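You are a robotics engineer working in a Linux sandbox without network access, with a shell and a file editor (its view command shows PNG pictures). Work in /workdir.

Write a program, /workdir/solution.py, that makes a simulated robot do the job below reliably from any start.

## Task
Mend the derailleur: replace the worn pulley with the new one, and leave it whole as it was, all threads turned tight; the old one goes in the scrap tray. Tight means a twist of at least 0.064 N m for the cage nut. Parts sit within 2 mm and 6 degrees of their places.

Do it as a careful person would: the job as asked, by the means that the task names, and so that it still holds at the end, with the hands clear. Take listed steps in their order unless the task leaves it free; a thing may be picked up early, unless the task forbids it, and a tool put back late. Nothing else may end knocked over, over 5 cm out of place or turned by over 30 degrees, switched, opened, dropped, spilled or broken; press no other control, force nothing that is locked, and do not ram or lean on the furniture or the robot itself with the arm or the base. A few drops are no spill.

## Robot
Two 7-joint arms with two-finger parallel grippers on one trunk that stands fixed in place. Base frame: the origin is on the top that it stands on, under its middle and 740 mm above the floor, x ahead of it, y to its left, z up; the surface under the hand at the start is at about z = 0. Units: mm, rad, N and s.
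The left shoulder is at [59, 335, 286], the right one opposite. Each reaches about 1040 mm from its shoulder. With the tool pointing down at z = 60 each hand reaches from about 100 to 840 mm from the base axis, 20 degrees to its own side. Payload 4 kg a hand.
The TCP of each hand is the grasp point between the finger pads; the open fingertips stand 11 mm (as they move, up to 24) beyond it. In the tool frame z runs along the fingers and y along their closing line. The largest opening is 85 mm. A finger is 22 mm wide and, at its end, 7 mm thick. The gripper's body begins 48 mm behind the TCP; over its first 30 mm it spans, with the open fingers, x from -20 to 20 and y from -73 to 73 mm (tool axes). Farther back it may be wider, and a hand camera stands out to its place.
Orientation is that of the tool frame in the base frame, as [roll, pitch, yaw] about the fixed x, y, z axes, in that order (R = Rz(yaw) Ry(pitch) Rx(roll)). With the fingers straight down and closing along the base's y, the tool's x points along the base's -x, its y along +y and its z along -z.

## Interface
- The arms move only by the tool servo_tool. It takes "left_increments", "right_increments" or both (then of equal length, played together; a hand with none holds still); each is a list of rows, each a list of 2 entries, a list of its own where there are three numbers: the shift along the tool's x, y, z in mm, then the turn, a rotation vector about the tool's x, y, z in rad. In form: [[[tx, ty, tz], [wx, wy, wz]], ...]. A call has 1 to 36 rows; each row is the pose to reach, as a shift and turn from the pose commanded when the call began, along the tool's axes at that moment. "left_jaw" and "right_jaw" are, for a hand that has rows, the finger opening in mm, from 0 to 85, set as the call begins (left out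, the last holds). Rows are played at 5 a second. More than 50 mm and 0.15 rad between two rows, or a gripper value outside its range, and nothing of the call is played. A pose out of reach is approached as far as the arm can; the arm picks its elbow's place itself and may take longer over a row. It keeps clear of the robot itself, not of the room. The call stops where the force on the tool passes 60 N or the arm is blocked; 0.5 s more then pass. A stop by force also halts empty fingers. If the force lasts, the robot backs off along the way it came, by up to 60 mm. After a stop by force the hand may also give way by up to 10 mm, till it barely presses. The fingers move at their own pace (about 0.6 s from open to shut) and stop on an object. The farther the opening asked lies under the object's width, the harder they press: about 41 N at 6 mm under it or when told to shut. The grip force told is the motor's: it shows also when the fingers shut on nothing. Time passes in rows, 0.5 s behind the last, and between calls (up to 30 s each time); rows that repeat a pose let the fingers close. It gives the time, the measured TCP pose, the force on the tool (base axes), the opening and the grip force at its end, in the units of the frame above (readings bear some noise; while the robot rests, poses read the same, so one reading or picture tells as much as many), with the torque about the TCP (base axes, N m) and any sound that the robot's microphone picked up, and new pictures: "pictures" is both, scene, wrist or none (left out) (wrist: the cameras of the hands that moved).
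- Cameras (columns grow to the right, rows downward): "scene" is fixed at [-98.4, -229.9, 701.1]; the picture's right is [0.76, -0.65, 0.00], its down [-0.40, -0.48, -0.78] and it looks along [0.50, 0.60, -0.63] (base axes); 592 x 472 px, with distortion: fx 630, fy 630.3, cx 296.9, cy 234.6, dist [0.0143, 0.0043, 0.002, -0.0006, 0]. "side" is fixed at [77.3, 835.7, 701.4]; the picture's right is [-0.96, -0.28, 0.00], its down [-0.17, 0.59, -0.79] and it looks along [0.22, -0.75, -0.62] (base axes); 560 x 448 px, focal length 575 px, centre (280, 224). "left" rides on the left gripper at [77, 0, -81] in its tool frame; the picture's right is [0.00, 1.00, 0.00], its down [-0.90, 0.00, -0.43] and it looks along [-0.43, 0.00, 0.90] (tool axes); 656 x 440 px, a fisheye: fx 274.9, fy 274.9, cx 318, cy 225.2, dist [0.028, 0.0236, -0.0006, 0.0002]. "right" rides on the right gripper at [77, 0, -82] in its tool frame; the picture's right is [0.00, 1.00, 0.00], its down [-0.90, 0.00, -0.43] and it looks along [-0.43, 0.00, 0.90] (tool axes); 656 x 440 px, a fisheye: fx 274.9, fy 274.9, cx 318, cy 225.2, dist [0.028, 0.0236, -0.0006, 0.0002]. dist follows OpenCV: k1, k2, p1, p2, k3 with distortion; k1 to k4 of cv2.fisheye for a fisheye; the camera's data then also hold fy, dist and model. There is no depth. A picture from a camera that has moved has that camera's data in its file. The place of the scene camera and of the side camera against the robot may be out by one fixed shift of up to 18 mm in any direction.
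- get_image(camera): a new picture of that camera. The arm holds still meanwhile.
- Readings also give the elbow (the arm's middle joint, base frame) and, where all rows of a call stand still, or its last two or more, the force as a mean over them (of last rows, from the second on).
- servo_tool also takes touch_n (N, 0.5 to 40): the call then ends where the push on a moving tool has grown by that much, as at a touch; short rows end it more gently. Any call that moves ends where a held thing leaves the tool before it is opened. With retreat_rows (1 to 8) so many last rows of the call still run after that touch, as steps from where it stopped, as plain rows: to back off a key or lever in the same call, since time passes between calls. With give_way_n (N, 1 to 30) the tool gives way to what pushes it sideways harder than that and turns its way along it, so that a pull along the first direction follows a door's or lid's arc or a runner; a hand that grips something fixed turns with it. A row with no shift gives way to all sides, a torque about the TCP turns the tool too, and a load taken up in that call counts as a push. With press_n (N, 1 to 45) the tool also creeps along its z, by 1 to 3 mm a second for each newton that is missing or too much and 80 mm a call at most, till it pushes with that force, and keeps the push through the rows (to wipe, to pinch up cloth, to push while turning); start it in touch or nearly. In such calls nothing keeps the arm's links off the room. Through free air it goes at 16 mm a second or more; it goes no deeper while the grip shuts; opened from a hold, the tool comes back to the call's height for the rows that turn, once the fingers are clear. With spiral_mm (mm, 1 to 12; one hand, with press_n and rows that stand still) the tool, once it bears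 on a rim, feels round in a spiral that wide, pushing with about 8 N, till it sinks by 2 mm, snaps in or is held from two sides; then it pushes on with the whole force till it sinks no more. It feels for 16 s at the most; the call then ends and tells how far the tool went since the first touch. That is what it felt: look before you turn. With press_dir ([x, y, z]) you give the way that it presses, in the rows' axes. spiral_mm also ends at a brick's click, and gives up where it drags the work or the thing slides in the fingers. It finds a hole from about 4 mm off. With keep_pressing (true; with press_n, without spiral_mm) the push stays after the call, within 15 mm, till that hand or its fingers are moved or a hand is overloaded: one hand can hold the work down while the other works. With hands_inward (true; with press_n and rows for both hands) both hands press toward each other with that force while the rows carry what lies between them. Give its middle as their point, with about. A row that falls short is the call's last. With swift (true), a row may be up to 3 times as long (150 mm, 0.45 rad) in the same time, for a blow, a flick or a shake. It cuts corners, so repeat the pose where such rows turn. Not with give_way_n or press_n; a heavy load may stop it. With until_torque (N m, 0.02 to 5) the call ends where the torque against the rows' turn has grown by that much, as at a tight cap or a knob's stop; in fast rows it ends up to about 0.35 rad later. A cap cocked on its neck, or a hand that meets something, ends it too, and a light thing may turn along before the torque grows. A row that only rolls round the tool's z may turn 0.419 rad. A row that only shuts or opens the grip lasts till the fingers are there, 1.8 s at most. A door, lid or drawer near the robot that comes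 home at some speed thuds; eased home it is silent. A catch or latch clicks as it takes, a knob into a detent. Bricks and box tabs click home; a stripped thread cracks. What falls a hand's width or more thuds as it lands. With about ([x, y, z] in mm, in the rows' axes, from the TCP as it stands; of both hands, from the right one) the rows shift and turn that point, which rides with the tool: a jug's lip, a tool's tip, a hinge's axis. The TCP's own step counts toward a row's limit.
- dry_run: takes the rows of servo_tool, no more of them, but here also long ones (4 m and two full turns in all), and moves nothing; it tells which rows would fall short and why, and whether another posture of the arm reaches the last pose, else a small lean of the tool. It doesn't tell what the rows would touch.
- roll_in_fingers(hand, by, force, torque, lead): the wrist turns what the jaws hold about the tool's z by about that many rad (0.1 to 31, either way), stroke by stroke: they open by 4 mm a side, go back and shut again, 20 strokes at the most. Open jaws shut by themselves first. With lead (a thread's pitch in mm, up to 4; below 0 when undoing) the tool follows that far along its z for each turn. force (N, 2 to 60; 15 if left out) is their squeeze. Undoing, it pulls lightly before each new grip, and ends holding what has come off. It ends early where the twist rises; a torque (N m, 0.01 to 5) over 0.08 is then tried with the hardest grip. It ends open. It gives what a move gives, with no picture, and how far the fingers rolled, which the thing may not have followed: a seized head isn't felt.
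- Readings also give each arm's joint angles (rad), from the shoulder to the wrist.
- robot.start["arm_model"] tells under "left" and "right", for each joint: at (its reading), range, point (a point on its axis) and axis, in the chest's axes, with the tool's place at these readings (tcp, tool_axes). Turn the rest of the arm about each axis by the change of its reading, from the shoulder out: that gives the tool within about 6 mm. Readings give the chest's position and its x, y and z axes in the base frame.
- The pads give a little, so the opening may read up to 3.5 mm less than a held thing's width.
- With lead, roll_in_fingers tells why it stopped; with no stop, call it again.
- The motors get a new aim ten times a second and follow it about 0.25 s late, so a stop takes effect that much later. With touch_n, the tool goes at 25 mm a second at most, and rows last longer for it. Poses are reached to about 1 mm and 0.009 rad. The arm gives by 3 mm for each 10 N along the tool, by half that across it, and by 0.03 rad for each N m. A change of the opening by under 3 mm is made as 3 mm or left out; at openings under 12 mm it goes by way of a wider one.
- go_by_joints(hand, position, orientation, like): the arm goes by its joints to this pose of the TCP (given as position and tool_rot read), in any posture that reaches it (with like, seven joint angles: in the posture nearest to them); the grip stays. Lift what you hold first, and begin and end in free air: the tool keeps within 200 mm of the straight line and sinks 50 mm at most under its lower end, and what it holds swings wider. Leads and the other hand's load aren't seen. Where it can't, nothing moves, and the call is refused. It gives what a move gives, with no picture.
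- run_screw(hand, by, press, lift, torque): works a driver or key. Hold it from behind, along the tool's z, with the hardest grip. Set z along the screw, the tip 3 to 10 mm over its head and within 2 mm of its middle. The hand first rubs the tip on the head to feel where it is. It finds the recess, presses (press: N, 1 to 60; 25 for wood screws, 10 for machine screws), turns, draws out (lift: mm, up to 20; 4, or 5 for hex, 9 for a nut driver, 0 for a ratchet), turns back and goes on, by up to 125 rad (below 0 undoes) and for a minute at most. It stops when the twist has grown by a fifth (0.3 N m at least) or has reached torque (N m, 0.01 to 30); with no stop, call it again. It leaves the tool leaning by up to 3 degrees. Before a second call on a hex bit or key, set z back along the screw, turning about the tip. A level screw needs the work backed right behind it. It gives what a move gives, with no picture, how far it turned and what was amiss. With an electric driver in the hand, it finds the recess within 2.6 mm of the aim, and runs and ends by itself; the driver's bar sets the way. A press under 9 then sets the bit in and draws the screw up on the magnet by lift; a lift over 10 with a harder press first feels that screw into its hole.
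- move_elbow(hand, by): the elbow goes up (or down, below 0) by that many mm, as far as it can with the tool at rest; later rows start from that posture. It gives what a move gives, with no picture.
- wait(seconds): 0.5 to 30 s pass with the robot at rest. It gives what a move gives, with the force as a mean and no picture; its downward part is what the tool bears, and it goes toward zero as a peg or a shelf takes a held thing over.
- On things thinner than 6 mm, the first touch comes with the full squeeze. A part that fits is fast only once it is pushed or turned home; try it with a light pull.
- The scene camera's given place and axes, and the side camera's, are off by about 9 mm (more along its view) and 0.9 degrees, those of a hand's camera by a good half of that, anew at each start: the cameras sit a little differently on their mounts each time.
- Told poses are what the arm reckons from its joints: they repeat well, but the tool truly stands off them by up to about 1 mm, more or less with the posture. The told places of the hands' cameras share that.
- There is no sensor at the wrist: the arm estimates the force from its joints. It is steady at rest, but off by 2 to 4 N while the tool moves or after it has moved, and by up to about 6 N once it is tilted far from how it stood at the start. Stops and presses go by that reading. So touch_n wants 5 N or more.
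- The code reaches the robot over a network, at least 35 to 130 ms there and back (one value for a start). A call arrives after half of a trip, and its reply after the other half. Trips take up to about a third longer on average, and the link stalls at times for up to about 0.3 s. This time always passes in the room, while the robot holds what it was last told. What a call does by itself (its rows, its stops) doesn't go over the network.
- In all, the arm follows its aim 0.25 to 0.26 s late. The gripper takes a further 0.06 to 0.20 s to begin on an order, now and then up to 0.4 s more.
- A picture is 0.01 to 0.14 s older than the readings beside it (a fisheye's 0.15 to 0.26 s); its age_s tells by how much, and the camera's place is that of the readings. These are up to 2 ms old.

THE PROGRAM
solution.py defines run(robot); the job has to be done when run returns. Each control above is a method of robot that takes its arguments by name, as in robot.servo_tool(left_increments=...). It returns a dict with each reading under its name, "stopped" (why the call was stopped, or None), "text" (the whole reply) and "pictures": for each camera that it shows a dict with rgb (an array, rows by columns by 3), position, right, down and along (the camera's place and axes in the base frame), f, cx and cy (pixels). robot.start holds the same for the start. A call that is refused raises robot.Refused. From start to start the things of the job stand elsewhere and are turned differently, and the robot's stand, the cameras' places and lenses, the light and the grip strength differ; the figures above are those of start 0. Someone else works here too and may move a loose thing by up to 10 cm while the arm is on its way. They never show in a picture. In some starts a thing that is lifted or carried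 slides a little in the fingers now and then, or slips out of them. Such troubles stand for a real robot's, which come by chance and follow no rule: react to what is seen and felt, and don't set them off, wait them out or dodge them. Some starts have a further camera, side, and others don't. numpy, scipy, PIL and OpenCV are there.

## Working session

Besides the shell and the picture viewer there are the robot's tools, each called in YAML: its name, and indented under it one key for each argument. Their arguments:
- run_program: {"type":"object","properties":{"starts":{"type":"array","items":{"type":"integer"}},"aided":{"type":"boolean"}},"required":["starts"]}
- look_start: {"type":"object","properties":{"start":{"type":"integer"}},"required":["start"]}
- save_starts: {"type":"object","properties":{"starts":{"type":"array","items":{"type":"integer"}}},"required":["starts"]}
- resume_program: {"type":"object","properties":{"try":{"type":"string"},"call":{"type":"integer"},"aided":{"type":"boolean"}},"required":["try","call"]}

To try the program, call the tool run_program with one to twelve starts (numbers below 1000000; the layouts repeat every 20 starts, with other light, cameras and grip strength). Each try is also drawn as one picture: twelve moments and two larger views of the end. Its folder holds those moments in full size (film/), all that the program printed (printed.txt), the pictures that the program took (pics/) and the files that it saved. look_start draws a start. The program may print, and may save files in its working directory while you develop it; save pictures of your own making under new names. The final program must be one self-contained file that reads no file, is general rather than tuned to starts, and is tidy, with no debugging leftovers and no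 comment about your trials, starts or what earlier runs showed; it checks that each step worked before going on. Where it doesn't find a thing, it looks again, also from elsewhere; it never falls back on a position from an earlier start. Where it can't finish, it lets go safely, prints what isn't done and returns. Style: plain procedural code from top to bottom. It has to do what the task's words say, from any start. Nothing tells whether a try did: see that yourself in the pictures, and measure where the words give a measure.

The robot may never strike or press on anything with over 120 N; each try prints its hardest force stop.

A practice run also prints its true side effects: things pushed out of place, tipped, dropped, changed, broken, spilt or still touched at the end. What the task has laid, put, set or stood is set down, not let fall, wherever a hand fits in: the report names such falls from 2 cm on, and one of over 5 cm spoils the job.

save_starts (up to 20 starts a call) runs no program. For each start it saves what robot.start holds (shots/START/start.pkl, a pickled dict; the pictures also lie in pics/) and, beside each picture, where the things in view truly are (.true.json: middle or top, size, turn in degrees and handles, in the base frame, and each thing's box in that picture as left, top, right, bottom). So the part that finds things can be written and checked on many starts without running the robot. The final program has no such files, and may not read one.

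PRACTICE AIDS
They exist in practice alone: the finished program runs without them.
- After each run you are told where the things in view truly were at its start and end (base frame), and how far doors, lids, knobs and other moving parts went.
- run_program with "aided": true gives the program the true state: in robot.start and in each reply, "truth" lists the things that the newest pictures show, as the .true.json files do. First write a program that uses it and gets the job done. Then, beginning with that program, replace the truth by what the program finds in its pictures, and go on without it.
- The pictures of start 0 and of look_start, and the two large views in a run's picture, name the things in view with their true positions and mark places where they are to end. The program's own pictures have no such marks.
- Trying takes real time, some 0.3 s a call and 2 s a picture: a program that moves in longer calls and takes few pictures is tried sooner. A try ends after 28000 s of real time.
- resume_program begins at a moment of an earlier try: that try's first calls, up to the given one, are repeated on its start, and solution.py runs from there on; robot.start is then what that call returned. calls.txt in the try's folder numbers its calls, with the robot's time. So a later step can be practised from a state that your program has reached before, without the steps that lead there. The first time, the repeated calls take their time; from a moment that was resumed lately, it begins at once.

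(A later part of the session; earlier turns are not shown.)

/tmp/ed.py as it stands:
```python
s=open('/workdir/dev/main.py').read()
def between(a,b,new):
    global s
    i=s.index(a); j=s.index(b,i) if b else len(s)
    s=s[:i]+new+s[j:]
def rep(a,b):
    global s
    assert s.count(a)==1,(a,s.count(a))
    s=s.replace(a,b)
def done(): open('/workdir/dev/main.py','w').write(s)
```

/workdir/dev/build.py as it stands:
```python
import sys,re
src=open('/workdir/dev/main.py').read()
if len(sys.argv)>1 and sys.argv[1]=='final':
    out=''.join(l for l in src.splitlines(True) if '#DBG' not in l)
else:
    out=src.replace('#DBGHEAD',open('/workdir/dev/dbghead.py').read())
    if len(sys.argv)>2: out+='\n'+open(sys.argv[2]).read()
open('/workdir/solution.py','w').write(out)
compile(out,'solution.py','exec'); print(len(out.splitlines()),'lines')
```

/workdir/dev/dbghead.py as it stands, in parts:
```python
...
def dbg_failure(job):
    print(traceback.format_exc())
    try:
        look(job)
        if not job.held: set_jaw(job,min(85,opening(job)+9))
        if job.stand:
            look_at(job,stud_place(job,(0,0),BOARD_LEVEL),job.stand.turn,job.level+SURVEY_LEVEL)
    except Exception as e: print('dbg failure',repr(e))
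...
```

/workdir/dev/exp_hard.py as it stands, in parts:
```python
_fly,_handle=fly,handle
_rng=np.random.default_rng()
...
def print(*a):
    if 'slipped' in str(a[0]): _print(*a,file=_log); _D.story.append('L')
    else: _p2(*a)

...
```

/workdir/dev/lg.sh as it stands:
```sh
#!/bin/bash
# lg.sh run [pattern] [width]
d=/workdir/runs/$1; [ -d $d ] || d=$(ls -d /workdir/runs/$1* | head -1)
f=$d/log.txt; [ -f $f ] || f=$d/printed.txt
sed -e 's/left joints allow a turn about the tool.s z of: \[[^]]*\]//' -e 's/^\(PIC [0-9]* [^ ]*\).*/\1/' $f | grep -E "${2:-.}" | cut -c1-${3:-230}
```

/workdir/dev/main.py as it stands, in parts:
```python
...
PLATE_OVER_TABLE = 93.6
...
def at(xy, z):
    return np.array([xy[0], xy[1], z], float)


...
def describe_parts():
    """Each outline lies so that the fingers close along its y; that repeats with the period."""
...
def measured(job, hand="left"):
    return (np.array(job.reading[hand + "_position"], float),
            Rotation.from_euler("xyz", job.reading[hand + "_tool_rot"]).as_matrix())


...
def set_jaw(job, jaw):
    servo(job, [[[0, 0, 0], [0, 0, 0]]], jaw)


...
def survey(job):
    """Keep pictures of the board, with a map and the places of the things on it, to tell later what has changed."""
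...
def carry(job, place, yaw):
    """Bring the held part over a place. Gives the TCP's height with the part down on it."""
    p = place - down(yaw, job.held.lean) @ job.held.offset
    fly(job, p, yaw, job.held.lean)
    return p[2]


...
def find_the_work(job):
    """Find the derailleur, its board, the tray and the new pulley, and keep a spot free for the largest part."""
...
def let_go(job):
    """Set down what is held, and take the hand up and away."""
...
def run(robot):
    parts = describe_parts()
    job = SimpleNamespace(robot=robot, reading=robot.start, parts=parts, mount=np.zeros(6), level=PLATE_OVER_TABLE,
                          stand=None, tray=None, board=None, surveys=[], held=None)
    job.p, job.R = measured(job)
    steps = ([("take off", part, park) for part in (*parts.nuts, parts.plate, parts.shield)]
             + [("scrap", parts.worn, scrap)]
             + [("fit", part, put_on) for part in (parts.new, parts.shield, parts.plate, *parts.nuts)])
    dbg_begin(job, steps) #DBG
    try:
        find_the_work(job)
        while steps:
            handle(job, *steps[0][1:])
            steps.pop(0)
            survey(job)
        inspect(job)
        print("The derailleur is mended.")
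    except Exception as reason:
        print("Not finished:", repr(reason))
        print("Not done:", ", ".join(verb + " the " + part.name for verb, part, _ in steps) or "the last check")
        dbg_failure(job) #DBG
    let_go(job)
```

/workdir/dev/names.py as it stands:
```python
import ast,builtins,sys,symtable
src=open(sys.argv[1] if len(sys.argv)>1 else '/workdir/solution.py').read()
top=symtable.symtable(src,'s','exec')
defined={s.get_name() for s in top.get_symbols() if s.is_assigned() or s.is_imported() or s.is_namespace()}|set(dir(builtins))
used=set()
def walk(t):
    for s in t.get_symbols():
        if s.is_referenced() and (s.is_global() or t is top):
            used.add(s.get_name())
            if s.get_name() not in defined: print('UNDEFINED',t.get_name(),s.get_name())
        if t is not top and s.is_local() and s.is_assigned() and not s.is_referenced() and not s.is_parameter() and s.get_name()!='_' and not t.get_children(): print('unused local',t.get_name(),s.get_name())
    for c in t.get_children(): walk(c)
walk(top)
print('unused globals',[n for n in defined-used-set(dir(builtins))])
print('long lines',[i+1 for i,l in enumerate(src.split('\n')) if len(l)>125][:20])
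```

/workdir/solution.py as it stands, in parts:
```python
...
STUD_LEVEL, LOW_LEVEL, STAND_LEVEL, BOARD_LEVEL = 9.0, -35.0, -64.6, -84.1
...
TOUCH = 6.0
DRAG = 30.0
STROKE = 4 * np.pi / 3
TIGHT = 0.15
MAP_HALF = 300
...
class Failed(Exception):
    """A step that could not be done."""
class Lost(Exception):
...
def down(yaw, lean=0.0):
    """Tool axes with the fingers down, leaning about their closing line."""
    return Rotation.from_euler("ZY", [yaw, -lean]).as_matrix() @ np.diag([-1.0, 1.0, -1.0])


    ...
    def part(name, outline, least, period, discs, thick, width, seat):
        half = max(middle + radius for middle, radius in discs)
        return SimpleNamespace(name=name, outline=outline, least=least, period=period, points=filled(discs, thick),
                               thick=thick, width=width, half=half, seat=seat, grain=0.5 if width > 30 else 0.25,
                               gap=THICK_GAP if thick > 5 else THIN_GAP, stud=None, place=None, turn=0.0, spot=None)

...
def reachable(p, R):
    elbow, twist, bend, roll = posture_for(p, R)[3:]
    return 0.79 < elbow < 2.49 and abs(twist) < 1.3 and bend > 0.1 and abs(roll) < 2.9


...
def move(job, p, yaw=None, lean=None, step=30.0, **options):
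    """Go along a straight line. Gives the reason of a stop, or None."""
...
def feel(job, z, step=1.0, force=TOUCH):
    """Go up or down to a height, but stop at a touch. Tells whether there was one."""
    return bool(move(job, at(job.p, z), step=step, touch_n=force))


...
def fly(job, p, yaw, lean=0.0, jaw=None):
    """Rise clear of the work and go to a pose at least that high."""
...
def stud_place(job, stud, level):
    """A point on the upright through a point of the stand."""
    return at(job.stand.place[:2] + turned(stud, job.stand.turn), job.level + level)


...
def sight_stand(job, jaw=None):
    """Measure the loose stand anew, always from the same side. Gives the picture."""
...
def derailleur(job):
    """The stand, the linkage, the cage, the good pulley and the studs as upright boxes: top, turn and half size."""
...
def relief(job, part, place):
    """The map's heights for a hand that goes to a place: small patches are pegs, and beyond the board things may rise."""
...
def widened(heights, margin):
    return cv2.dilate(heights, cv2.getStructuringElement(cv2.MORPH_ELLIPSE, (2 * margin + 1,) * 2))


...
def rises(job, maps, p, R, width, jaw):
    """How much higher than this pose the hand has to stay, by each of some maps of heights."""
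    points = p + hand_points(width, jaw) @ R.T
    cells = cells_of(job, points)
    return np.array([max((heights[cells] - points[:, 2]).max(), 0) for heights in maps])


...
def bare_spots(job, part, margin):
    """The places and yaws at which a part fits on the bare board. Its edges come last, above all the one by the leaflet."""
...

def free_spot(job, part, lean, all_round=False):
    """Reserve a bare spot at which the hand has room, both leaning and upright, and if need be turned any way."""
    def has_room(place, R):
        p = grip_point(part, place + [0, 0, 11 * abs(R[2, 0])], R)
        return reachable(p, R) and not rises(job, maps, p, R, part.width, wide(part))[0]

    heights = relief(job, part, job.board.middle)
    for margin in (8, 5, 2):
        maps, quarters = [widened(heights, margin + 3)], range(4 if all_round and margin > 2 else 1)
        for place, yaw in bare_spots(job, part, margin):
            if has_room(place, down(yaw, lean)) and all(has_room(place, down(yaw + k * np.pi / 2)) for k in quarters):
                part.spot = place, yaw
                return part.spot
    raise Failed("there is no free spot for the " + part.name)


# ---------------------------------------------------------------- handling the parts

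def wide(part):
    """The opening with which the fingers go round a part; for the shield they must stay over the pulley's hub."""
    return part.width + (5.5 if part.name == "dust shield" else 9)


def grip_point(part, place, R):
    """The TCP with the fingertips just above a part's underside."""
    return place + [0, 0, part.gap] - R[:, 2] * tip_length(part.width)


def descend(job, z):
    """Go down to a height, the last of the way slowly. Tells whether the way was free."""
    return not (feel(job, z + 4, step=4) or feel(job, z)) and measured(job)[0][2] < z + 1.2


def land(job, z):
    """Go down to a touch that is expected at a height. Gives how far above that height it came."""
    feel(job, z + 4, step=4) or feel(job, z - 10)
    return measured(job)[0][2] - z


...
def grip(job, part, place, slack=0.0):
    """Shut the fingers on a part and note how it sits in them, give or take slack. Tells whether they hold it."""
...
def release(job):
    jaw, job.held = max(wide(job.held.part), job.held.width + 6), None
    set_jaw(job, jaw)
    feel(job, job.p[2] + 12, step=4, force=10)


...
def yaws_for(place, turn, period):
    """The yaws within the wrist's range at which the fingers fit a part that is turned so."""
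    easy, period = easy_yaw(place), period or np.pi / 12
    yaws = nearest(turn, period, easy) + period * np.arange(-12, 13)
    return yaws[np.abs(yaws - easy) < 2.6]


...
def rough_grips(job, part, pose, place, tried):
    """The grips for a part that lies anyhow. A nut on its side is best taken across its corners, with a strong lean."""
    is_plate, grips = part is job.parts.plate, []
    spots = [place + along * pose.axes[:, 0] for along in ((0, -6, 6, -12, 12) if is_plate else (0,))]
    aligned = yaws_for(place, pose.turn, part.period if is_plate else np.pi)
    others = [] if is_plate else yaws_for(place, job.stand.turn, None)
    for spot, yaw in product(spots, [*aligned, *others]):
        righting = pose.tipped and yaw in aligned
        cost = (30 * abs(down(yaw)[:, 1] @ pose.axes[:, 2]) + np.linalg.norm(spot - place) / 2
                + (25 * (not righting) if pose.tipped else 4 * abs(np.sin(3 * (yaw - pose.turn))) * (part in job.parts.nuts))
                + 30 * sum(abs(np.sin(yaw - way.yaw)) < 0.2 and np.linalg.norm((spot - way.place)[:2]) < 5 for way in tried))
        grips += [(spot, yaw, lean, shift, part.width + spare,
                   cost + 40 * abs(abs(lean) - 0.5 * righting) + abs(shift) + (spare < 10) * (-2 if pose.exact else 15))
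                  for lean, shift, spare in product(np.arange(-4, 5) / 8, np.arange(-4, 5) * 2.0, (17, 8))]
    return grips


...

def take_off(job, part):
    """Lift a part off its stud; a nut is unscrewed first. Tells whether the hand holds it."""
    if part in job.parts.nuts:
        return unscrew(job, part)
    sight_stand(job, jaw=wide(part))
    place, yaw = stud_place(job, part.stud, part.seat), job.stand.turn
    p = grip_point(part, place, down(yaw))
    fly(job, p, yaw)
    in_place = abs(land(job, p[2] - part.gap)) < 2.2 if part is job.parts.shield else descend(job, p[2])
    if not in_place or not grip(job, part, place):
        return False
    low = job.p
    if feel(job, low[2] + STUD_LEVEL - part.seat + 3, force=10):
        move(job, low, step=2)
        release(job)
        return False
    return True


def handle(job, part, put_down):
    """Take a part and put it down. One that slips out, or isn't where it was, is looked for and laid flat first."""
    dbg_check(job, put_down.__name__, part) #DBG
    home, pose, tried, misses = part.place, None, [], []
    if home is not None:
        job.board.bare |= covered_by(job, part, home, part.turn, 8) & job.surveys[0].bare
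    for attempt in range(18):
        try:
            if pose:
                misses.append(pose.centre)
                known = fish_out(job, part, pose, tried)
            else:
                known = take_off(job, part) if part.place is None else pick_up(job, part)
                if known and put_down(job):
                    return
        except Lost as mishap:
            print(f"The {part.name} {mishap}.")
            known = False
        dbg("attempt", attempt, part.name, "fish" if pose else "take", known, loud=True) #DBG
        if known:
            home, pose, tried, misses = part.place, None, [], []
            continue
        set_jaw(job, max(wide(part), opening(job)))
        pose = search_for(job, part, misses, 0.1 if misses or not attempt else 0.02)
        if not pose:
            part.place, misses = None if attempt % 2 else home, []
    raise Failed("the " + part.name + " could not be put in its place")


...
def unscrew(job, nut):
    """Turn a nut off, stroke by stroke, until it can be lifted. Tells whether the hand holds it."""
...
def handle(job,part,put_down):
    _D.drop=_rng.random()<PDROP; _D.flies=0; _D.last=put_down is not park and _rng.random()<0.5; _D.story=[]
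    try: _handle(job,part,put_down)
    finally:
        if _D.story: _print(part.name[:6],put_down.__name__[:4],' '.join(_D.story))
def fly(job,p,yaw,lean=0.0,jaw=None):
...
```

```bash
cd /workdir && cat > /tmp/e1.py <<'EOF'
exec(open('/tmp/ed.py').read())
between('def free_spot(', '# ---------------------------------------------------------------- handling the parts', '''def free_spot(job, part, lean, all_round=False):
    """Reserve a bare spot at which the hand has room, leaning and upright; if need be, also to right a nut that lies there."""
    def has_room(place, yaw, lean):
        R = down(yaw, lean)
        p = grip_point(part, place + [0, 0, 11 * abs(R[2, 0])], R)
        return reachable(p, R) and not rises(job, maps, p, R, part.width, wide(part))[0]

    def can_right(place, turn):
        return any(has_room(place, *way) for way in product(yaws_for(place, turn, np.pi), (RIGHTING, -RIGHTING)))

    heights = relief(job, part, job.board.middle)
    for margin in (8, 5, 2):
        maps, turns = [widened(heights, margin + 3)], np.arange(4 if all_round and margin > 2 else 0) * np.pi / 4
        for place, yaw in bare_spots(job, part, margin):
            if has_room(place, yaw, lean) and has_room(place, yaw, 0) and all(can_right(place, turn) for turn in yaw + turns):
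                part.spot = place, yaw
                return part.spot
    raise Failed("there is no free spot for the " + part.name)


''')
rep('DRAG = 30.0\n','DRAG = 30.0\nRIGHTING = 0.5\n')
rep('abs(abs(lean) - 0.5 * righting)','abs(abs(lean) - RIGHTING * righting)')
between('def take_off(', 'def handle(', '''def lift_off(job, part, stud, seat):
    """Lift a part that sits on a stud at this level. Tells whether the hand holds it."""
    sight_stand(job, jaw=wide(part))
    place, yaw = stud_place(job, stud, seat), job.stand.turn
    p = grip_point(part, place, down(yaw))
    fly(job, p, yaw)
    on_hub = seat == job.parts.shield.seat
    in_place = abs(land(job, p[2] - part.gap)) < 2.2 if on_hub else descend(job, p[2])
    if not in_place or not grip(job, part, place):
        return False
    low = job.p
    if feel(job, low[2] + STUD_LEVEL - seat + 3, force=10):
        move(job, low, step=2)
        release(job)
        return False
    return True


def take_off(job, part):
    """Take a part off the derailleur. A shield that has dropped onto the other shield hardly shows, so it is felt for."""
    parts = job.parts
    if part in parts.nuts:
        return unscrew(job, part)
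    return (lift_off(job, part, part.stud, part.seat)
            or part is parts.shield and lift_off(job, part, parts.nuts[1].stud, parts.plate.seat))


''')
done()
EOF
python3 /tmp/e1.py && python3 dev/build.py final && python3 dev/names.py | tail -1; awk 'length>125' solution.py | wc -l; awk 'length>120' solution.py | wc -l; ls runs/025_start201/*.pkl | head -20 | tr '\n' ' '; cat /tmp/srch.py
```

```text
1403 lines
long lines [843, 856]
2
15
runs/025_start201/ck_park_first_cage_nut.pkl runs/025_start201/v001.pkl runs/025_start201/v002.pkl runs/025_start201/v003.pkl runs/025_start201/v004.pkl runs/025_start201/v005.pkl runs/025_start201/v006.pkl runs/025_start201/v007.pkl runs/025_start201/v008.pkl runs/025_start201/v009.pkl runs/025_start201/v010.pkl runs/025_start201/v011.pkl runs/025_start201/v012.pkl runs/025_start201/v013.pkl runs/025_start201/v014.pkl runs/025_start201/v015.pkl runs/025_start201/v016.pkl runs/025_start201/v017.pkl runs/025_start201/v018.pkl runs/025_start201/v019.pkl import sys,glob,pickle,copy; sys.path.insert(0,'/tmp')
from S import *
import S
np.set_printoptions(precision=2,suppress=True)
def load(run,ck,which):
    job=SimpleNamespace(**pickle.load(open(f'/workdir/runs/{run}/ck_{ck}.pkl','rb')))
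    V=[pickle.load(open(f,'rb')) for f in sorted(glob.glob(f'/workdir/runs/{run}/v*.pkl'))]
    idx=[i for i,v in enumerate(V) if 'search_for/look_round' in v['where']]; idx=idx[5*which:][:5]
    sv=[v for v in V[:idx[0]] if 'survey/' in v['where']]
    first=SimpleNamespace(**pickle.load(open(f'/workdir/runs/{run}/ck_park_first_cage_nut.pkl','rb')))
    def mk(vs,j): return SimpleNamespace(views=[view_of(v['pic'],v['mount']) for v in vs],stand=vs[0]['stand'],walls=tray_walls(vs[0]['tray']),bodies=[body(j,p) for p in j.parts.all])
    z=job.board.middle[2]
    T=[t for t in sv[-1]['truth'] if 'centre' in t and t['centre'][2]<30]
    for p,n,k in ((job.parts.worn,'worn pulley',0),(job.parts.plate,'outer cage plate',0),(job.parts.shield,'dust shield',0),(job.parts.nuts[0],'cage nut',0),(job.parts.nuts[1],'cage nut',1)):
        t=[t for t in T if t['name']==n][k:k+1]
        if t: p.place,p.turn=at(t[0]['centre'],z),np.radians(t[0]['yaw'])
    job.surveys=[mk(sv[:5],first),mk(sv[-5:],job)]
    views=[view_of(V[i]['pic'],V[i]['mount']) for i in idx]; find_tray(job,views)
    job.stand=match(views[-1],rectangle(STAND_HALF,4),job.stand.place,20,job.stand.turn+np.arange(-.3,.3,.02),1.0)
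    return job,views,V[idx[-1]]['truth']
if __name__=='__main__':
  for run,ck,which in (('023_start161','park_worn_pulley',-1),('023_start171','park_worn_pulley',-1),('022_start140','scrap_worn_pulley',-1),('023_start173','park_worn_pulley',3),('023_start173','park_worn_pulley',6)):
    job,views,T=load(run,ck,which); part=job.parts.worn
    t=[(t['centre'],t['tilt']) for t in T if t['name']=='worn pulley']
    maps=[change_map(job,part,v,job.surveys[-1]) for v in views]
    print(run,t,[(p.centre.round(),round(np.degrees(np.arccos(abs(p.axes[2,2])))),round(float(p.score),2)) for p in [fit_pose(job,part,views,maps,[]) for _ in range(2)]])
```

```bash
cd /workdir && cat > /tmp/e2.py <<'EOF'
exec(open('/tmp/ed.py').read())
rep('"""Reserve a bare spot at which the hand has room, leaning and upright; if need be, also to right a nut that lies there."""',
    '"""Reserve a bare spot with room for the hand, leaning and upright, and if need be to right a nut there."""')
rep('''            if has_room(place, yaw, lean) and has_room(place, yaw, 0) and all(can_right(place, turn) for turn in yaw + turns):
''','''            if (has_room(place, yaw, lean) and has_room(place, yaw, 0)
                    and all(can_right(place, yaw + turn) for turn in turns)):
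''')
done()
EOF
python3 /tmp/e2.py && python3 dev/build.py final && python3 dev/names.py | tail -1
sed -n '1,/^def drop_at/p' dev/exp_hard.py | sed '$d' > dev/exp_h2.py
cat >> dev/exp_h2.py <<'EOF'
def tip_nut(job,part):
    def tipped(job):
        place,yaw=part.spot or free_spot(job,part,0)
        z=carry(job,place,yaw); part.place=place
        move(job,at(job.p,z+70)); move(job,job.p,yaw,-0.5 if reachable(job.p,down(yaw,-0.5)) else 0.5)
        job.held=None; set_jaw(job,wide(part)); return True
    _handle(job,part,tipped)
def stray(job):
    part=job.held.part
    z=carry(job,stud_place(job,job.parts.nuts[1].stud,-4),job.stand.turn); feel(job,z+8,step=2)
    job.held=None; set_jaw(job,wide(part)); return True
def run(robot):
    P=describe_parts()
    job = SimpleNamespace(robot=robot, reading=robot.start, parts=P, mount=np.zeros(6), level=PLATE_OVER_TABLE, stand=None, tray=None, board=None, surveys=[], held=None)
    job.p, job.R = measured(job); U=_rng.uniform
    try:
        find_the_work(job)
        for part in P.nuts: handle(job,part,park); survey(job)
        for part in (P.plate,P.shield): handle(job,part,park); survey(job)
        for k in (0,1,0):
            tip_nut(job,P.nuts[k]); handle(job,P.nuts[k],park); survey(job)
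        _handle(job,P.shield,stray); handle(job,P.shield,put_on)
        print('ALL OK')
    except Exception as e:
        print('Not finished',repr(e)); dbg_failure(job)
    let_go(job)
EOF
cp dev/main.py dev/main_v8.py; python3 dev/build.py dbg dev/exp_h2.py
```

```text
1404 lines
long lines []
1546 lines
```

run_program:
  starts: [220,221,223,224,226,230,231,233]
  aided: true

```text
start 220: the program ran to its end; ended at 2170 s after 1498 calls; force stops 1, the hardest at 60 N; side effects: none; picture: runs/026_start220/film.png
truly, at the start (base frame, mm): pulley middle [205.0, 180.0, 21.0], turned -90.0 degrees; dust shield middle [315.0, 268.0, 88.0], turned -90.0 degrees; pulley middle [315.0, 268.0, 82.0], turned -90.0 degrees; outer cage plate middle [315.0, 300.0, 92.0], turned -90.0 degrees; cage nut middle [315.0, 332.0, 98.0], turned -90.0 degrees; cage nut middle [315.0, 268.0, 98.0], turned -90.0 degrees; worn pulley middle [315.0, 332.0, 82.0], turned -90.0 degrees; scrap tray top [325.0, 142.0, 13.0], turned -90.0 degrees; pedal cage frame middle [385.0, -5.0, 65.0], turned -90.0 degrees; outer end plate middle [315.0, -5.0, 20.0], turned -90.0 degrees; tread block middle [390.0, -102.0, 53.0], turned -90.0 degrees; scrap tray middle [325.0, 142.0, 22.0], turned -90.0 degrees; tread block middle [310.0, -102.0, 53.0], turned -90.0 degrees; black dust cap middle [248.0, -5.0, 22.0], turned -90.0 degrees; block board middle [290.0, -40.0, 14.0], turned -90.0 degrees; chrome barrel middle [245.0, -102.0, 52.0], turned -90.0 degrees
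truly, at the end (base frame, mm): dust shield middle [351.0, 454.0, 11.0], turned -154.0 degrees; pulley middle [205.0, 177.0, 21.0], turned -90.0 degrees; dust shield middle [316.0, 265.0, 88.0], turned -91.0 degrees; pulley middle [317.0, 264.0, 82.0], turned -92.0 degrees; outer cage plate middle [417.0, 212.0, 11.0], turned -90.0 degrees; cage nut middle [287.0, 452.0, 14.0], turned 89.0 degrees; cage nut middle [355.0, 396.0, 14.0], turned 89.0 degrees; worn pulley middle [319.0, 328.0, 82.0], turned -92.0 degrees; scrap tray top [325.0, 140.0, 13.0], turned -90.0 degrees; derailleur stand middle [317.0, 292.0, 56.0], turned -92.0 degrees; derailleur board middle [300.0, 298.0, 11.0], turned -90.0 degrees; scrap tray middle [325.0, 140.0, 22.0], turned -90.0 degrees; derailleur leaflet middle [560.0, 312.0, 133.0], turned -90.0 degrees; tread block middle [310.0, -102.0, 53.0], turned -90.0 degrees; tread block middle [390.0, -102.0, 53.0], turned -90.0 degrees; pedal cage frame middle [385.0, -5.0, 65.0], turned -90.0 degrees
first  park t- (-48,81,15 t180 e2) f- (-47,80,14 t180 e1) f+
second park t- (22,179,15 t180 e2) f- (73,185,16 t180 e3) f+
first  park t- (-4,92,15 t180 e1) f+
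dust s put_ t- none t- none t- none t- none t- none t- none t- none t- none L t- (77,-69,12 t180 e1) f- (77,-69,11 t180 e1) f+ t- (32,159,14 t180 e4) f+ t- (33,158,13 t180 e2) f+ t- (31,158,14 t180 e3) f+ t- (33,159,13 t180 e2)
Not finished Failed('the dust shield could not be put in its place')

start 221: the program ran to its end; ended at 2186 s after 1468 calls; force stops 0; side effects: none; picture: runs/026_start221/film.png
truly, at the start (base frame, mm): dust shield middle [365.0, 82.0, 77.0], turned -90.0 degrees; dust shield middle [365.0, 82.0, 88.0], turned -90.0 degrees; pulley middle [255.0, -70.0, 21.0], turned -90.0 degrees; dust shield middle [365.0, 18.0, 77.0], turned -90.0 degrees; pulley middle [365.0, 18.0, 82.0], turned -90.0 degrees; outer cage plate middle [365.0, 50.0, 92.0], turned -90.0 degrees; cage nut middle [365.0, 82.0, 98.0], turned -90.0 degrees; cage nut middle [365.0, 18.0, 98.0], turned -90.0 degrees; worn pulley middle [365.0, 82.0, 82.0], turned -90.0 degrees; scrap tray top [375.0, -108.0, 13.0], turned -90.0 degrees; pedal cage frame middle [435.0, -255.0, 65.0], turned -90.0 degrees; scrap tray middle [375.0, -108.0, 22.0], turned -90.0 degrees; derailleur leaflet middle [618.0, 85.0, 133.0], turned -90.0 degrees; outer end plate middle [365.0, -255.0, 20.0], turned -90.0 degrees; derailleur stand middle [365.0, 45.0, 56.0], turned -90.0 degrees; tread block middle [440.0, -352.0, 53.0], turned -90.0 degrees
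truly, at the end (base frame, mm): dust shield middle [364.0, 81.0, 77.0], turned -90.0 degrees; dust shield middle [364.0, 81.0, 88.0], turned 90.0 degrees; pulley middle [255.0, -71.0, 21.0], turned -90.0 degrees; dust shield middle [364.0, 17.0, 77.0], turned -90.0 degrees; dust shield middle [364.0, 17.0, 88.0], turned -90.0 degrees; pulley middle [364.0, 17.0, 82.0], turned -90.0 degrees; outer cage plate middle [341.0, 202.0, 11.0], turned -90.0 degrees; cage nut middle [286.0, 51.0, 14.0], turned 0.0 degrees; cage nut middle [381.0, 138.0, 14.0], turned -151.0 degrees; worn pulley middle [364.0, 81.0, 82.0], turned -90.0 degrees; scrap tray top [375.0, -109.0, 13.0], turned -90.0 degrees; derailleur stand middle [364.0, 45.0, 56.0], turned -90.0 degrees; derailleur board middle [350.0, 49.0, 11.0], turned -90.0 degrees; scrap tray middle [375.0, -109.0, 22.0], turned -90.0 degrees; derailleur leaflet middle [618.0, 85.0, 133.0], turned -90.0 degrees; pedal cage frame middle [435.0, -255.0, 65.0], turned -90.0 degrees
first  park t- (-205,-17,4 t90 e2) f- (-204,-18,4 t90 e3) f- (-204,-19,4 t90 e3) f- (-197,-15,17 t90 e15) f- (-197,-13,16 t90 e15) f- (-206,-3,9 t90 e7) f- (-207,-3,9 t90 e6) f- (-206,-3,8 t90 e6) f+ t- (-125,5,14 t90 e4) f+
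second park t- (27,89,15 t0 e2) f+
first  park t- (-181,0,5 t90 e1) f+ t- (29,147,15 t90 e0) f+
dust s put_ t- none t- none t- none t- none t- none t- none t- none t- none
ALL OK

start 223: the program ran to its end; ended at 1767 s after 1194 calls; force stops 0; side effects: none; picture: runs/026_start223/film.png
truly, at the start (base frame, mm): dust shield middle [315.0, 382.0, 88.0], turned -90.0 degrees; pulley middle [205.0, 230.0, 21.0], turned -90.0 degrees; dust shield middle [315.0, 318.0, 88.0], turned -90.0 degrees; pulley middle [315.0, 318.0, 82.0], turned -90.0 degrees; outer cage plate middle [315.0, 350.0, 92.0], turned -90.0 degrees; cage nut middle [315.0, 382.0, 98.0], turned -90.0 degrees; cage nut middle [315.0, 318.0, 98.0], turned -90.0 degrees; worn pulley middle [315.0, 382.0, 82.0], turned -90.0 degrees; scrap tray top [325.0, 192.0, 13.0], turned -90.0 degrees; pedal cage frame middle [385.0, 45.0, 65.0], turned -90.0 degrees; tread block middle [390.0, -52.0, 53.0], turned -90.0 degrees; tread block middle [310.0, -52.0, 53.0], turned -90.0 degrees; outer end plate middle [315.0, 45.0, 20.0], turned -90.0 degrees; chrome barrel middle [245.0, -52.0, 52.0], turned -90.0 degrees; derailleur leaflet middle [566.0, 344.0, 133.0], turned -92.0 degrees; derailleur stand middle [315.0, 345.0, 56.0], turned -90.0 degrees
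truly, at the end (base frame, mm): dust shield middle [315.0, 382.0, 88.0], turned -105.0 degrees; pulley middle [205.0, 229.0, 21.0], turned -90.0 degrees; dust shield middle [315.0, 318.0, 88.0], turned -90.0 degrees; pulley middle [315.0, 317.0, 82.0], turned -90.0 degrees; outer cage plate middle [287.0, 502.0, 11.0], turned -90.0 degrees; cage nut middle [351.0, 442.0, 14.0], turned -89.0 degrees; cage nut middle [339.0, 494.0, 14.0], turned -135.0 degrees; worn pulley middle [315.0, 381.0, 82.0], turned -90.0 degrees; scrap tray top [325.0, 192.0, 13.0], turned -90.0 degrees; derailleur stand middle [315.0, 345.0, 56.0], turned -90.0 degrees; derailleur board middle [300.0, 350.0, 11.0], turned -90.0 degrees; scrap tray middle [325.0, 192.0, 22.0], turned -90.0 degrees; derailleur leaflet middle [566.0, 344.0, 133.0], turned -92.0 degrees; pedal cage frame middle [385.0, 45.0, 65.0], turned -90.0 degrees; outer end plate middle [315.0, 45.0, 20.0], turned -90.0 degrees; brass block nut middle [190.0, 75.0, 21.0], turned -90.0 degrees
first  park t- (39,177,15 t180 e2) f+
second park t- (24,123,15 t90 e2) f- (23,123,15 t90 e2) f+ t- (24,146,15 t90 e3) f+ t- (23,148,14 t90 e2) L f- (-11,264,31 t180 e26) f- (-11,266,14 t180 e10) f- none t- (-11,265,25 t180 e20) f- (-11,267,10 t180 e5) f+
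first  park t- (48,182,14 t0 e3) f+
dust s put_ t- none t- none t+
ALL OK

start 224: the program ran to its end; ended at 2692 s after 1916 calls; force stops 0; side effects: none; picture: runs/026_start224/film.png
truly, at the start (base frame, mm): dust shield middle [365.0, 82.0, 88.0], turned -90.0 degrees; pulley middle [255.0, -70.0, 21.0], turned -90.0 degrees; dust shield middle [365.0, 18.0, 88.0], turned -90.0 degrees; pulley middle [365.0, 18.0, 82.0], turned -90.0 degrees; outer cage plate middle [365.0, 50.0, 92.0], turned -90.0 degrees; cage nut middle [365.0, 82.0, 98.0], turned -90.0 degrees; cage nut middle [365.0, 18.0, 98.0], turned -90.0 degrees; worn pulley middle [365.0, 82.0, 82.0], turned -90.0 degrees; scrap tray top [375.0, -108.0, 13.0], turned -90.0 degrees; pedal cage frame middle [435.0, -255.0, 65.0], turned -90.0 degrees; derailleur leaflet middle [613.0, 65.0, 133.0], turned -91.0 degrees; scrap tray middle [375.0, -108.0, 22.0], turned -90.0 degrees; outer end plate middle [365.0, -255.0, 20.0], turned -90.0 degrees; tread block middle [440.0, -352.0, 53.0], turned -90.0 degrees; derailleur stand middle [365.0, 45.0, 56.0], turned -90.0 degrees; black dust cap middle [298.0, -255.0, 22.0], turned -90.0 degrees
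truly, at the end (base frame, mm): dust shield middle [364.0, 17.0, 91.0], turned -90.0 degrees; pulley middle [255.0, -71.0, 21.0], turned -90.0 degrees; dust shield middle [364.0, 17.0, 88.0], turned -90.0 degrees; pulley middle [364.0, 17.0, 82.0], turned -92.0 degrees; outer cage plate middle [277.0, 198.0, 11.0], turned -91.0 degrees; cage nut middle [280.0, 54.0, 14.0], turned -120.0 degrees; cage nut middle [317.0, 138.0, 14.0], turned -151.0 degrees; worn pulley middle [364.0, 80.0, 82.0], turned -90.0 degrees; scrap tray top [375.0, -109.0, 13.0], turned -90.0 degrees; derailleur stand middle [364.0, 44.0, 56.0], turned -90.0 degrees; derailleur board middle [350.0, 49.0, 11.0], turned -90.0 degrees; scrap tray middle [375.0, -109.0, 22.0], turned -90.0 degrees; derailleur leaflet middle [613.0, 65.0, 133.0], turned -91.0 degrees; tread block middle [360.0, -352.0, 53.0], turned -90.0 degrees; chrome barrel middle [295.0, -352.0, 52.0], turned -90.0 degrees; pedal cage frame middle [435.0, -255.0, 65.0], turned -90.0 degrees
first  park t- (-202,6,4 t90 e6) f+
second park t- (-47,148,15 t90 e7) f+ t- (-126,4,14 t90 e2) f+ t- (-127,3,15 t90 e1) f+ t- (-125,4,15 t90 e2) f+ t- (-126,4,14 t90 e1) f- (-126,3,14 t90 e0) f- (-138,-4,13 t90 e4) f+
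first  park t- (-181,-1,5 t90 e2) f+ t- (-127,3,14 t90 e1) f+ t- (-126,3,15 t90 e1) f+ t- (-125,5,15 t90 e2) f+
dust s put_ t- none t- none t- none t- none t- none t- none t- none t- none t- none t- none t- none t- none t- none t- none t- none t- none t- none t- none
Not finished Failed('the dust shield could not be put in its place')

start 226: the program ran to its end; ended at 1622 s after 1058 calls; force stops 0; side effects: none; picture: runs/026_start226/film.png
truly, at the start (base frame, mm): dust shield middle [365.0, 332.0, 88.0], turned -90.0 degrees; pulley middle [255.0, 180.0, 21.0], turned -90.0 degrees; dust shield middle [365.0, 268.0, 88.0], turned -90.0 degrees; pulley middle [365.0, 268.0, 82.0], turned -90.0 degrees; outer cage plate middle [365.0, 300.0, 92.0], turned -90.0 degrees; cage nut middle [365.0, 332.0, 98.0], turned -90.0 degrees; cage nut middle [365.0, 268.0, 98.0], turned -90.0 degrees; worn pulley middle [365.0, 332.0, 82.0], turned -90.0 degrees; scrap tray top [359.0, 150.0, 13.0], turned -80.0 degrees; pedal cage frame middle [435.0, -5.0, 65.0], turned -90.0 degrees; tread block middle [360.0, -102.0, 53.0], turned -90.0 degrees; outer end plate middle [365.0, -5.0, 20.0], turned -90.0 degrees; black dust cap middle [298.0, -5.0, 22.0], turned -90.0 degrees; tread block middle [440.0, -102.0, 53.0], turned -90.0 degrees; chrome barrel middle [295.0, -102.0, 52.0], turned -90.0 degrees; scrap tray middle [359.0, 150.0, 22.0], turned -80.0 degrees
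truly, at the end (base frame, mm): dust shield middle [285.0, 440.0, 11.0], turned -45.0 degrees; pulley middle [255.0, 179.0, 21.0], turned -90.0 degrees; dust shield middle [365.0, 267.0, 88.0], turned -90.0 degrees; pulley middle [365.0, 267.0, 82.0], turned -90.0 degrees; outer cage plate middle [450.0, 212.0, 11.0], turned -90.0 degrees; cage nut middle [338.0, 448.0, 14.0], turned -90.0 degrees; cage nut middle [345.0, 388.0, 15.0], turned -90.0 degrees; worn pulley middle [364.0, 331.0, 82.0], turned -90.0 degrees; scrap tray top [359.0, 150.0, 13.0], turned -80.0 degrees; derailleur stand middle [364.0, 295.0, 56.0], turned -90.0 degrees; derailleur board middle [350.0, 300.0, 11.0], turned -90.0 degrees; scrap tray middle [359.0, 150.0, 22.0], turned -80.0 degrees; derailleur leaflet middle [614.0, 300.0, 133.0], turned -91.0 degrees; tread block middle [360.0, -102.0, 53.0], turned -90.0 degrees; chrome barrel middle [295.0, -102.0, 52.0], turned -90.0 degrees; tread block middle [440.0, -102.0, 53.0], turned -90.0 degrees
first  park t- (-50,207,15 t90 e4) f- (-104,189,14 t90 e4) f+ t- (-21,148,15 t90 e3) f+
second park t- (-21,80,15 t90 e3) f+ t- (-18,91,15 t90 e1) f+ t- (-18,89,15 t90 e0) f+ t- (-18,89,15 t90 e0) f+ t- (-18,89,15 t90 e1) f+ t- (-18,89,15 t90 e0) f+ t- (-18,89,15 t90 e0) f+ t- (-18,90,15 t90 e1) f+ t- (-17,86,15 t90 e3) f+
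Not finished Failed('the second cage nut could not be put in its place')

start 230: the program ran to its end; ended at 787 s after 482 calls; force stops 0; side effects: none; picture: runs/026_start230/film.png
truly, at the start (base frame, mm): dust shield middle [365.0, 432.0, 88.0], turned -90.0 degrees; pulley middle [255.0, 280.0, 21.0], turned -90.0 degrees; dust shield middle [365.0, 368.0, 88.0], turned -90.0 degrees; pulley middle [365.0, 368.0, 82.0], turned -90.0 degrees; outer cage plate middle [365.0, 400.0, 92.0], turned -90.0 degrees; cage nut middle [365.0, 432.0, 98.0], turned -90.0 degrees; cage nut middle [365.0, 368.0, 98.0], turned -90.0 degrees; worn pulley middle [365.0, 432.0, 82.0], turned -90.0 degrees; scrap tray top [375.0, 242.0, 13.0], turned -90.0 degrees; tread block middle [360.0, -2.0, 53.0], turned -90.0 degrees; tread block middle [440.0, -2.0, 53.0], turned -90.0 degrees; chrome barrel middle [295.0, -2.0, 52.0], turned -90.0 degrees; pedal cage frame middle [435.0, 95.0, 65.0], turned -90.0 degrees; outer end plate middle [365.0, 95.0, 20.0], turned -90.0 degrees; black dust cap middle [298.0, 95.0, 22.0], turned -90.0 degrees; block board middle [340.0, 60.0, 14.0], turned -90.0 degrees
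truly, at the end (base frame, mm): dust shield middle [342.0, 536.0, 11.0], turned -180.0 degrees; pulley middle [255.0, 279.0, 21.0], turned -90.0 degrees; dust shield middle [365.0, 367.0, 88.0], turned -90.0 degrees; pulley middle [365.0, 367.0, 82.0], turned -90.0 degrees; outer cage plate middle [273.0, 552.0, 11.0], turned -90.0 degrees; cage nut middle [276.0, 202.0, 14.0], turned -173.0 degrees; cage nut middle [409.0, 497.0, 14.0], turned 89.0 degrees; worn pulley middle [365.0, 431.0, 82.0], turned -90.0 degrees; scrap tray top [375.0, 241.0, 13.0], turned -90.0 degrees; brass block nut middle [240.0, 125.0, 21.0], turned -90.0 degrees; black dust cap middle [298.0, 95.0, 22.0], turned -90.0 degrees; scrap tray middle [375.0, 241.0, 22.0], turned -90.0 degrees; brass block nut middle [240.0, 65.0, 21.0], turned -90.0 degrees; outer end plate middle [365.0, 95.0, 20.0], turned -90.0 degrees; pedal cage frame middle [435.0, 95.0, 65.0], turned -90.0 degrees; chrome barrel middle [295.0, -2.0, 52.0], turned -90.0 degrees
first  park t- (-145,155,14 t90 e2) f+ t- (-22,89,15 t90 e2)
Not finished Failed('the hand did not reach its place')

start 231: the program ran to its end; ended at 2397 s after 1555 calls; force stops 0; side effects: none; picture: runs/026_start231/film.png
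truly, at the start (base frame, mm): dust shield middle [315.0, 432.0, 88.0], turned -90.0 degrees; pulley middle [205.0, 280.0, 21.0], turned -90.0 degrees; dust shield middle [315.0, 368.0, 88.0], turned -90.0 degrees; pulley middle [315.0, 368.0, 82.0], turned -90.0 degrees; outer cage plate middle [315.0, 400.0, 92.0], turned -90.0 degrees; cage nut middle [315.0, 432.0, 98.0], turned -90.0 degrees; cage nut middle [315.0, 368.0, 98.0], turned -90.0 degrees; worn pulley middle [315.0, 432.0, 82.0], turned -90.0 degrees; scrap tray top [325.0, 242.0, 13.0], turned -90.0 degrees; derailleur leaflet middle [563.0, 399.0, 133.0], turned -90.0 degrees; tread block middle [390.0, -2.0, 53.0], turned -90.0 degrees; tread block middle [310.0, -2.0, 53.0], turned -90.0 degrees; derailleur stand middle [315.0, 395.0, 56.0], turned -90.0 degrees; pedal cage frame middle [385.0, 95.0, 65.0], turned -90.0 degrees; chrome barrel middle [245.0, -2.0, 52.0], turned -90.0 degrees; derailleur board middle [300.0, 400.0, 11.0], turned -90.0 degrees
truly, at the end (base frame, mm): dust shield middle [395.0, 348.0, 11.0], turned -180.0 degrees; pulley middle [205.0, 279.0, 21.0], turned -90.0 degrees; dust shield middle [315.0, 368.0, 88.0], turned -90.0 degrees; pulley middle [315.0, 367.0, 82.0], turned -90.0 degrees; outer cage plate middle [224.0, 552.0, 11.0], turned -90.0 degrees; cage nut middle [359.0, 496.0, 14.0], turned -151.0 degrees; cage nut middle [275.0, 575.0, 15.0], turned -68.0 degrees; worn pulley middle [315.0, 431.0, 82.0], turned -90.0 degrees; scrap tray top [325.0, 242.0, 13.0], turned -90.0 degrees; derailleur stand middle [315.0, 395.0, 56.0], turned -90.0 degrees; derailleur board middle [300.0, 400.0, 11.0], turned -90.0 degrees; scrap tray middle [325.0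, 242.0, 22.0], turned -90.0 degrees; derailleur leaflet middle [576.0, 398.0, 133.0], turned -93.0 degrees; tread block middle [310.0, -2.0, 53.0], turned -90.0 degrees; tread block middle [390.0, -2.0, 53.0], turned -90.0 degrees; pedal cage frame middle [385.0, 95.0, 65.0], turned -90.0 degrees
first  park t- (36,173,15 t90 e3) f+ t- (41,93,15 t90 e2) L f- (143,175,5) f- (142,175,5) f- (140,172,19) f- (142,176,4) f- (155,168,5) f+ t- (158,169,6 t180 e132) f- (40,110,16 t180 e2) f+
second park t- (-39,177,13 t90 e4) f- (-39,177,14 t90 e4) f- (-35,169,25 t90 e13) f- (157,166,7 t180 e134) f- (158,151,5 t180 e127) f- (157,132,7 t180 e120) f- (157,56,5 t180 e120) f- (158,116,6 t180 e116) f- (157,41,7 t180 e126) f- (169,56,23 t180 e131) f- (158,26,6 t180 e133) f- (165,30,21 t180 e138) f- (166,178,6 t180 e148) f- (157,11,7 t180 e141) f- (163,102,6 t180 e120) f- (178,168,27 t180 e153) f- (177,151,24 t180 e145) f- (166,88,5 t180 e123)
Not finished Failed('the second cage nut could not be put in its place')

start 233: the program ran to its end; ended at 1538 s after 1004 calls; force stops 0; side effects: none; picture: runs/026_start233/film.png
truly, at the start (base frame, mm): dust shield middle [365.0, 282.0, 77.0], turned -90.0 degrees; dust shield middle [365.0, 282.0, 88.0], turned -90.0 degrees; pulley middle [255.0, 130.0, 21.0], turned -90.0 degrees; pulley middle [365.0, 218.0, 82.0], turned -90.0 degrees; outer cage plate middle [365.0, 250.0, 92.0], turned -90.0 degrees; cage nut middle [365.0, 282.0, 98.0], turned -90.0 degrees; cage nut middle [365.0, 218.0, 98.0], turned -90.0 degrees; worn pulley middle [365.0, 282.0, 82.0], turned -90.0 degrees; scrap tray top [375.0, 92.0, 13.0], turned -90.0 degrees; pedal cage frame middle [435.0, -55.0, 65.0], turned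 -90.0 degrees; scrap tray middle [375.0, 92.0, 22.0], turned -90.0 degrees; outer end plate middle [365.0, -55.0, 20.0], turned -90.0 degrees; black dust cap middle [298.0, -55.0, 22.0], turned -90.0 degrees; tread block middle [360.0, -152.0, 53.0], turned -90.0 degrees; tread block middle [440.0, -152.0, 53.0], turned -90.0 degrees; chrome barrel middle [295.0, -152.0, 52.0], turned -90.0 degrees
truly, at the end (base frame, mm): dust shield middle [365.0, 280.0, 77.0], turned -90.0 degrees; dust shield middle [365.0, 280.0, 88.0], turned 132.0 degrees; pulley middle [255.0, 129.0, 21.0], turned -90.0 degrees; dust shield middle [365.0, 216.0, 88.0], turned -90.0 degrees; pulley middle [365.0, 216.0, 82.0], turned -90.0 degrees; outer cage plate middle [336.0, 403.0, 11.0], turned -90.0 degrees; cage nut middle [402.0, 386.0, 14.0], turned 180.0 degrees; cage nut middle [401.0, 339.0, 14.0], turned 89.0 degrees; worn pulley middle [365.0, 280.0, 82.0], turned -89.0 degrees; scrap tray top [375.0, 91.0, 13.0], turned -90.0 degrees; derailleur stand middle [365.0, 244.0, 56.0], turned -90.0 degrees; derailleur board middle [350.0, 249.0, 11.0], turned -90.0 degrees; scrap tray middle [375.0, 91.0, 22.0], turned -90.0 degrees; derailleur leaflet middle [612.0, 272.0, 133.0], turned -90.0 degrees; pedal cage frame middle [435.0, -55.0, 65.0], turned -90.0 degrees; outer end plate middle [365.0, -55.0, 20.0], turned -90.0 degrees
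dust s park L t- (-42,-32,34 t0 e1) f+
first  park t- (-29,135,15 t0 e3) f+
second park t- (43,118,15 t180 e1) f+
first  park t- (-44,131,14 t90 e3) f+ t- (28,151,16 t90 e2) f+ t- (28,153,15 t90 e0) f+
dust s put_ t- none t- none
ALL OK
```

```bash
cd /workdir && dev/lg.sh 026_start226 '^## (attempt|park|grip choice|gripped)|park/land.*stopped' 150 | tail -42; echo ------; dev/lg.sh 026_start230 '.' 260 | grep -v 'fit [0-9]' | grep -B12 -A1 'Not finished'
```

```text
## grip choice (array([345.621, 387.853,  34.961]), np.float64(-1.57), 0.0, 21.0) 2.9999998548479336
## attempt 6 second cage nut take False
## grip choice (array([345.956, 387.444,  34.961]), np.float64(-1.57), np.float64(0.0), 20.0) 23.0
## gripped second cage nut [-0.24 -0.38 24.12] 8.7
  1213.0 rt1625 handle/handle/fish_out/park/land/feel/move p[345.5 388.6  34.3] e[ 0.2  0.3 10.2] F[-1.3, 1.2, 1.6] Tz0.09 w8.7/43.8 J  | stopped in r
## park second cage nut [345.27  388.057   9.964] 0.21295597822519596
## attempt 7 second cage nut fish True
## grip choice (array([345.46 , 388.364,  34.961]), np.float64(-1.57), 0.0, 21.0) 2.9999998548479336
## attempt 8 second cage nut take False
## grip choice (array([345.277, 388.52 ,  34.961]), np.float64(-1.57), np.float64(0.0), 20.0) 23.0
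## gripped second cage nut [-0.16 -0.16 23.42] 8.7
  1291.8 rt1708 handle/handle/fish_out/park/land/feel/move p[345.5 388.   33.3] e[ 0.2 -0.2  9.9] F[0.5, 0.0, 0.5] Tz0.17 w8.7/43.5 J  | stopped in ro
## park second cage nut [345.27  388.057   9.964] -0.08723494928892706
## attempt 9 second cage nut fish True
## grip choice (array([345.536, 387.819,  34.961]), np.float64(-1.57), 0.0, 21.0) 2.9999998548479336
## attempt 10 second cage nut take False
## grip choice (array([345.724, 385.999,  34.961]), np.float64(-1.57), np.float64(0.0), 20.0) 25.0
## gripped second cage nut [ 1.6   0.13 23.22] 8.7
  1370.4 rt1821 handle/handle/fish_out/park/land/feel/move p[345.7 387.   33.4] e[ 0.4  0.5 10.2] F[0.9, 0.5, 2.3] Tz0.11 w8.7/43.4 J  | stopped in ro
## park second cage nut [345.27  388.057   9.964] 0.21278489029536019
## attempt 11 second cage nut fish True
## grip choice (array([345.697, 388.6  ,  34.961]), np.float64(-1.57), 0.0, 21.0) 2.9999998548479336
## attempt 12 second cage nut take False
## grip choice (array([345.571, 386.486,  34.961]), np.float64(-1.58), np.float64(0.0), 20.0) 25.0
## gripped second cage nut [ 1.96 -0.45 23.23] 8.7
  1449.4 rt1916 handle/handle/fish_out/park/land/feel/move p[345.3 386.4  33.2] e[ 0.   0.3 10. ] F[0.9, -0.4, 0.7] Tz0.12 w8.7/43.4 J  | stopped in r
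## park second cage nut [345.27  388.057   9.964] 0.011002228072456433
## attempt 13 second cage nut fish True
## grip choice (array([345.309, 388.382,  34.961]), np.float64(-1.58), 0.0, 21.0) 2.9999998548479336
## attempt 14 second cage nut take False
## grip choice (array([345.739, 386.601,  34.961]), np.float64(-1.58), np.float64(0.0), 20.0) 25.0
## gripped second cage nut [ 2.   -0.95 24.12] 8.7
  1527.6 rt2000 handle/handle/fish_out/park/land/feel/move p[346.2 385.9  33.9] e[ 0.9 -0.2  9.8] F[0.4, 0.7, 1.4] Tz0.16 w8.7/43.7 J  | stopped in ro
## park second cage nut [345.27  388.057   9.964] -0.18785517464955603
## attempt 15 second cage nut fish True
## grip choice (array([346.193, 387.898,  34.961]), np.float64(-1.58), 0.0, 21.0) 2.9999998548479336
## attempt 16 second cage nut take False
## grip choice (array([346.208, 386.243,  34.961]), np.float64(-1.57), np.float64(0.0), 20.0) 25.0
## gripped second cage nut [ 2.11 -0.03 23.72] 8.7
  1607.8 rt2108 handle/handle/fish_out/park/land/feel/move p[345.1 386.1  33.7] e[-0.2  0.2 10. ] F[0.1, -1.2, 2.5] Tz0.09 w8.7/44.0 J  | stopped in r
## park second cage nut [345.27  388.057   9.964] 0.01896053538946063
## attempt 17 second cage nut fish True
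------
  727.1 rt1066 handle/handle/fish_out/move p[341.5 494.2  34.9] e[ 0.1  0.  -0.7] F[-3.5, 0.7, 0.7] Tz0.1 w19.7/0.0 J 
  728.1 rt1071 handle/handle/fish_out/grip/shut_on/set_jaw p[341.5 494.3  35.7] e[0.1 0.1 0.1] F[-1.6, 1.8, 1.2] Tz-0.01 w13.9/23.3 J 
## gripped first cage nut [ 8.54 -0.15 25.18] 13.9
  731.6 rt1074 handle/handle/fish_out/feel/move p[341.5 494.4  91.1] e[0.1 0.2 0.4] F[-2.5, 1.9, -0.5] Tz0.06 w13.9/23.5 J 
  735.1 rt1077 handle/handle/fish_out/feel/move p[340.9 494.2 145.6] e[-0.5  0.  -0.3] F[-3.7, 1.2, -0.3] Tz0.12 w13.9/23.5 J 
  738.3 rt1082 handle/handle/fish_out/park/carry/fly/fly/move p[341.6 493.9 152.5] e[ 0.2 -0.3  0.1] F[-2.7, 1.2, 0.6] Tz0.02 w13.9/23.8 J 
  741.2 rt1085 handle/handle/fish_out/park/carry/fly/fly/move p[306.9 469.8 152.4] e[-0.2 -0.3  0. ] F[0.9, -0.3, -0.2] Tz-0.02 w13.9/23.8 J 
  743.7 rt1087 handle/handle/fish_out/park/carry/fly/fly p[306.8 470.  152.2] e[-0.3 -0.1 -0.2] F[-0.1, -0.6, -1.2] Tz0.04 w13.9/24.2 J[-0.08, 0.4, 0.03, 2.09, 0.44, 1.03, -2.54] 
  745.3 rt1088 handle/handle/fish_out/park/move p[306.8 470.5  69.7] e[-0.3  0.4 -0.6] F[0.9, -1.6, 1.3] Tz0.1 w13.9/24.2 J 
  747.7 rt1092 handle/handle/fish_out/park/land/feel/move p[307.1 469.5  45.5] e[-0.  -0.6 13.7] F[0.7, -0.5, 1.1] Tz0.05 w13.9/24.5 J  | stopped in row 8 (left hand): the force on the tool changed by as much as was asked; the commanded pose now lies on the ro
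  751.8 rt1108 handle/handle/fish_out/park/carry/fly/fly/move p[307.7 469.8 152.8] e[0.6 0.3 0.4] F[-0.2, -1.2, -1.7] Tz-0.12 w13.9/23.5 J 
  756.9 rt1112 handle/handle/fish_out/park/carry/fly/fly/move p[317.1 483.  153.7] e[-1.5 -6.2  1.3] F[0.0, -0.3, -1.1] Tz-0.09 w13.9/23.8 J left hand out of reach, approached as far as the arm can: row 11 (row 11: joint 4 at its end (1 is at the shoulder); sh
Not finished Failed('the hand did not reach its place')
Traceback (most recent call last):
```

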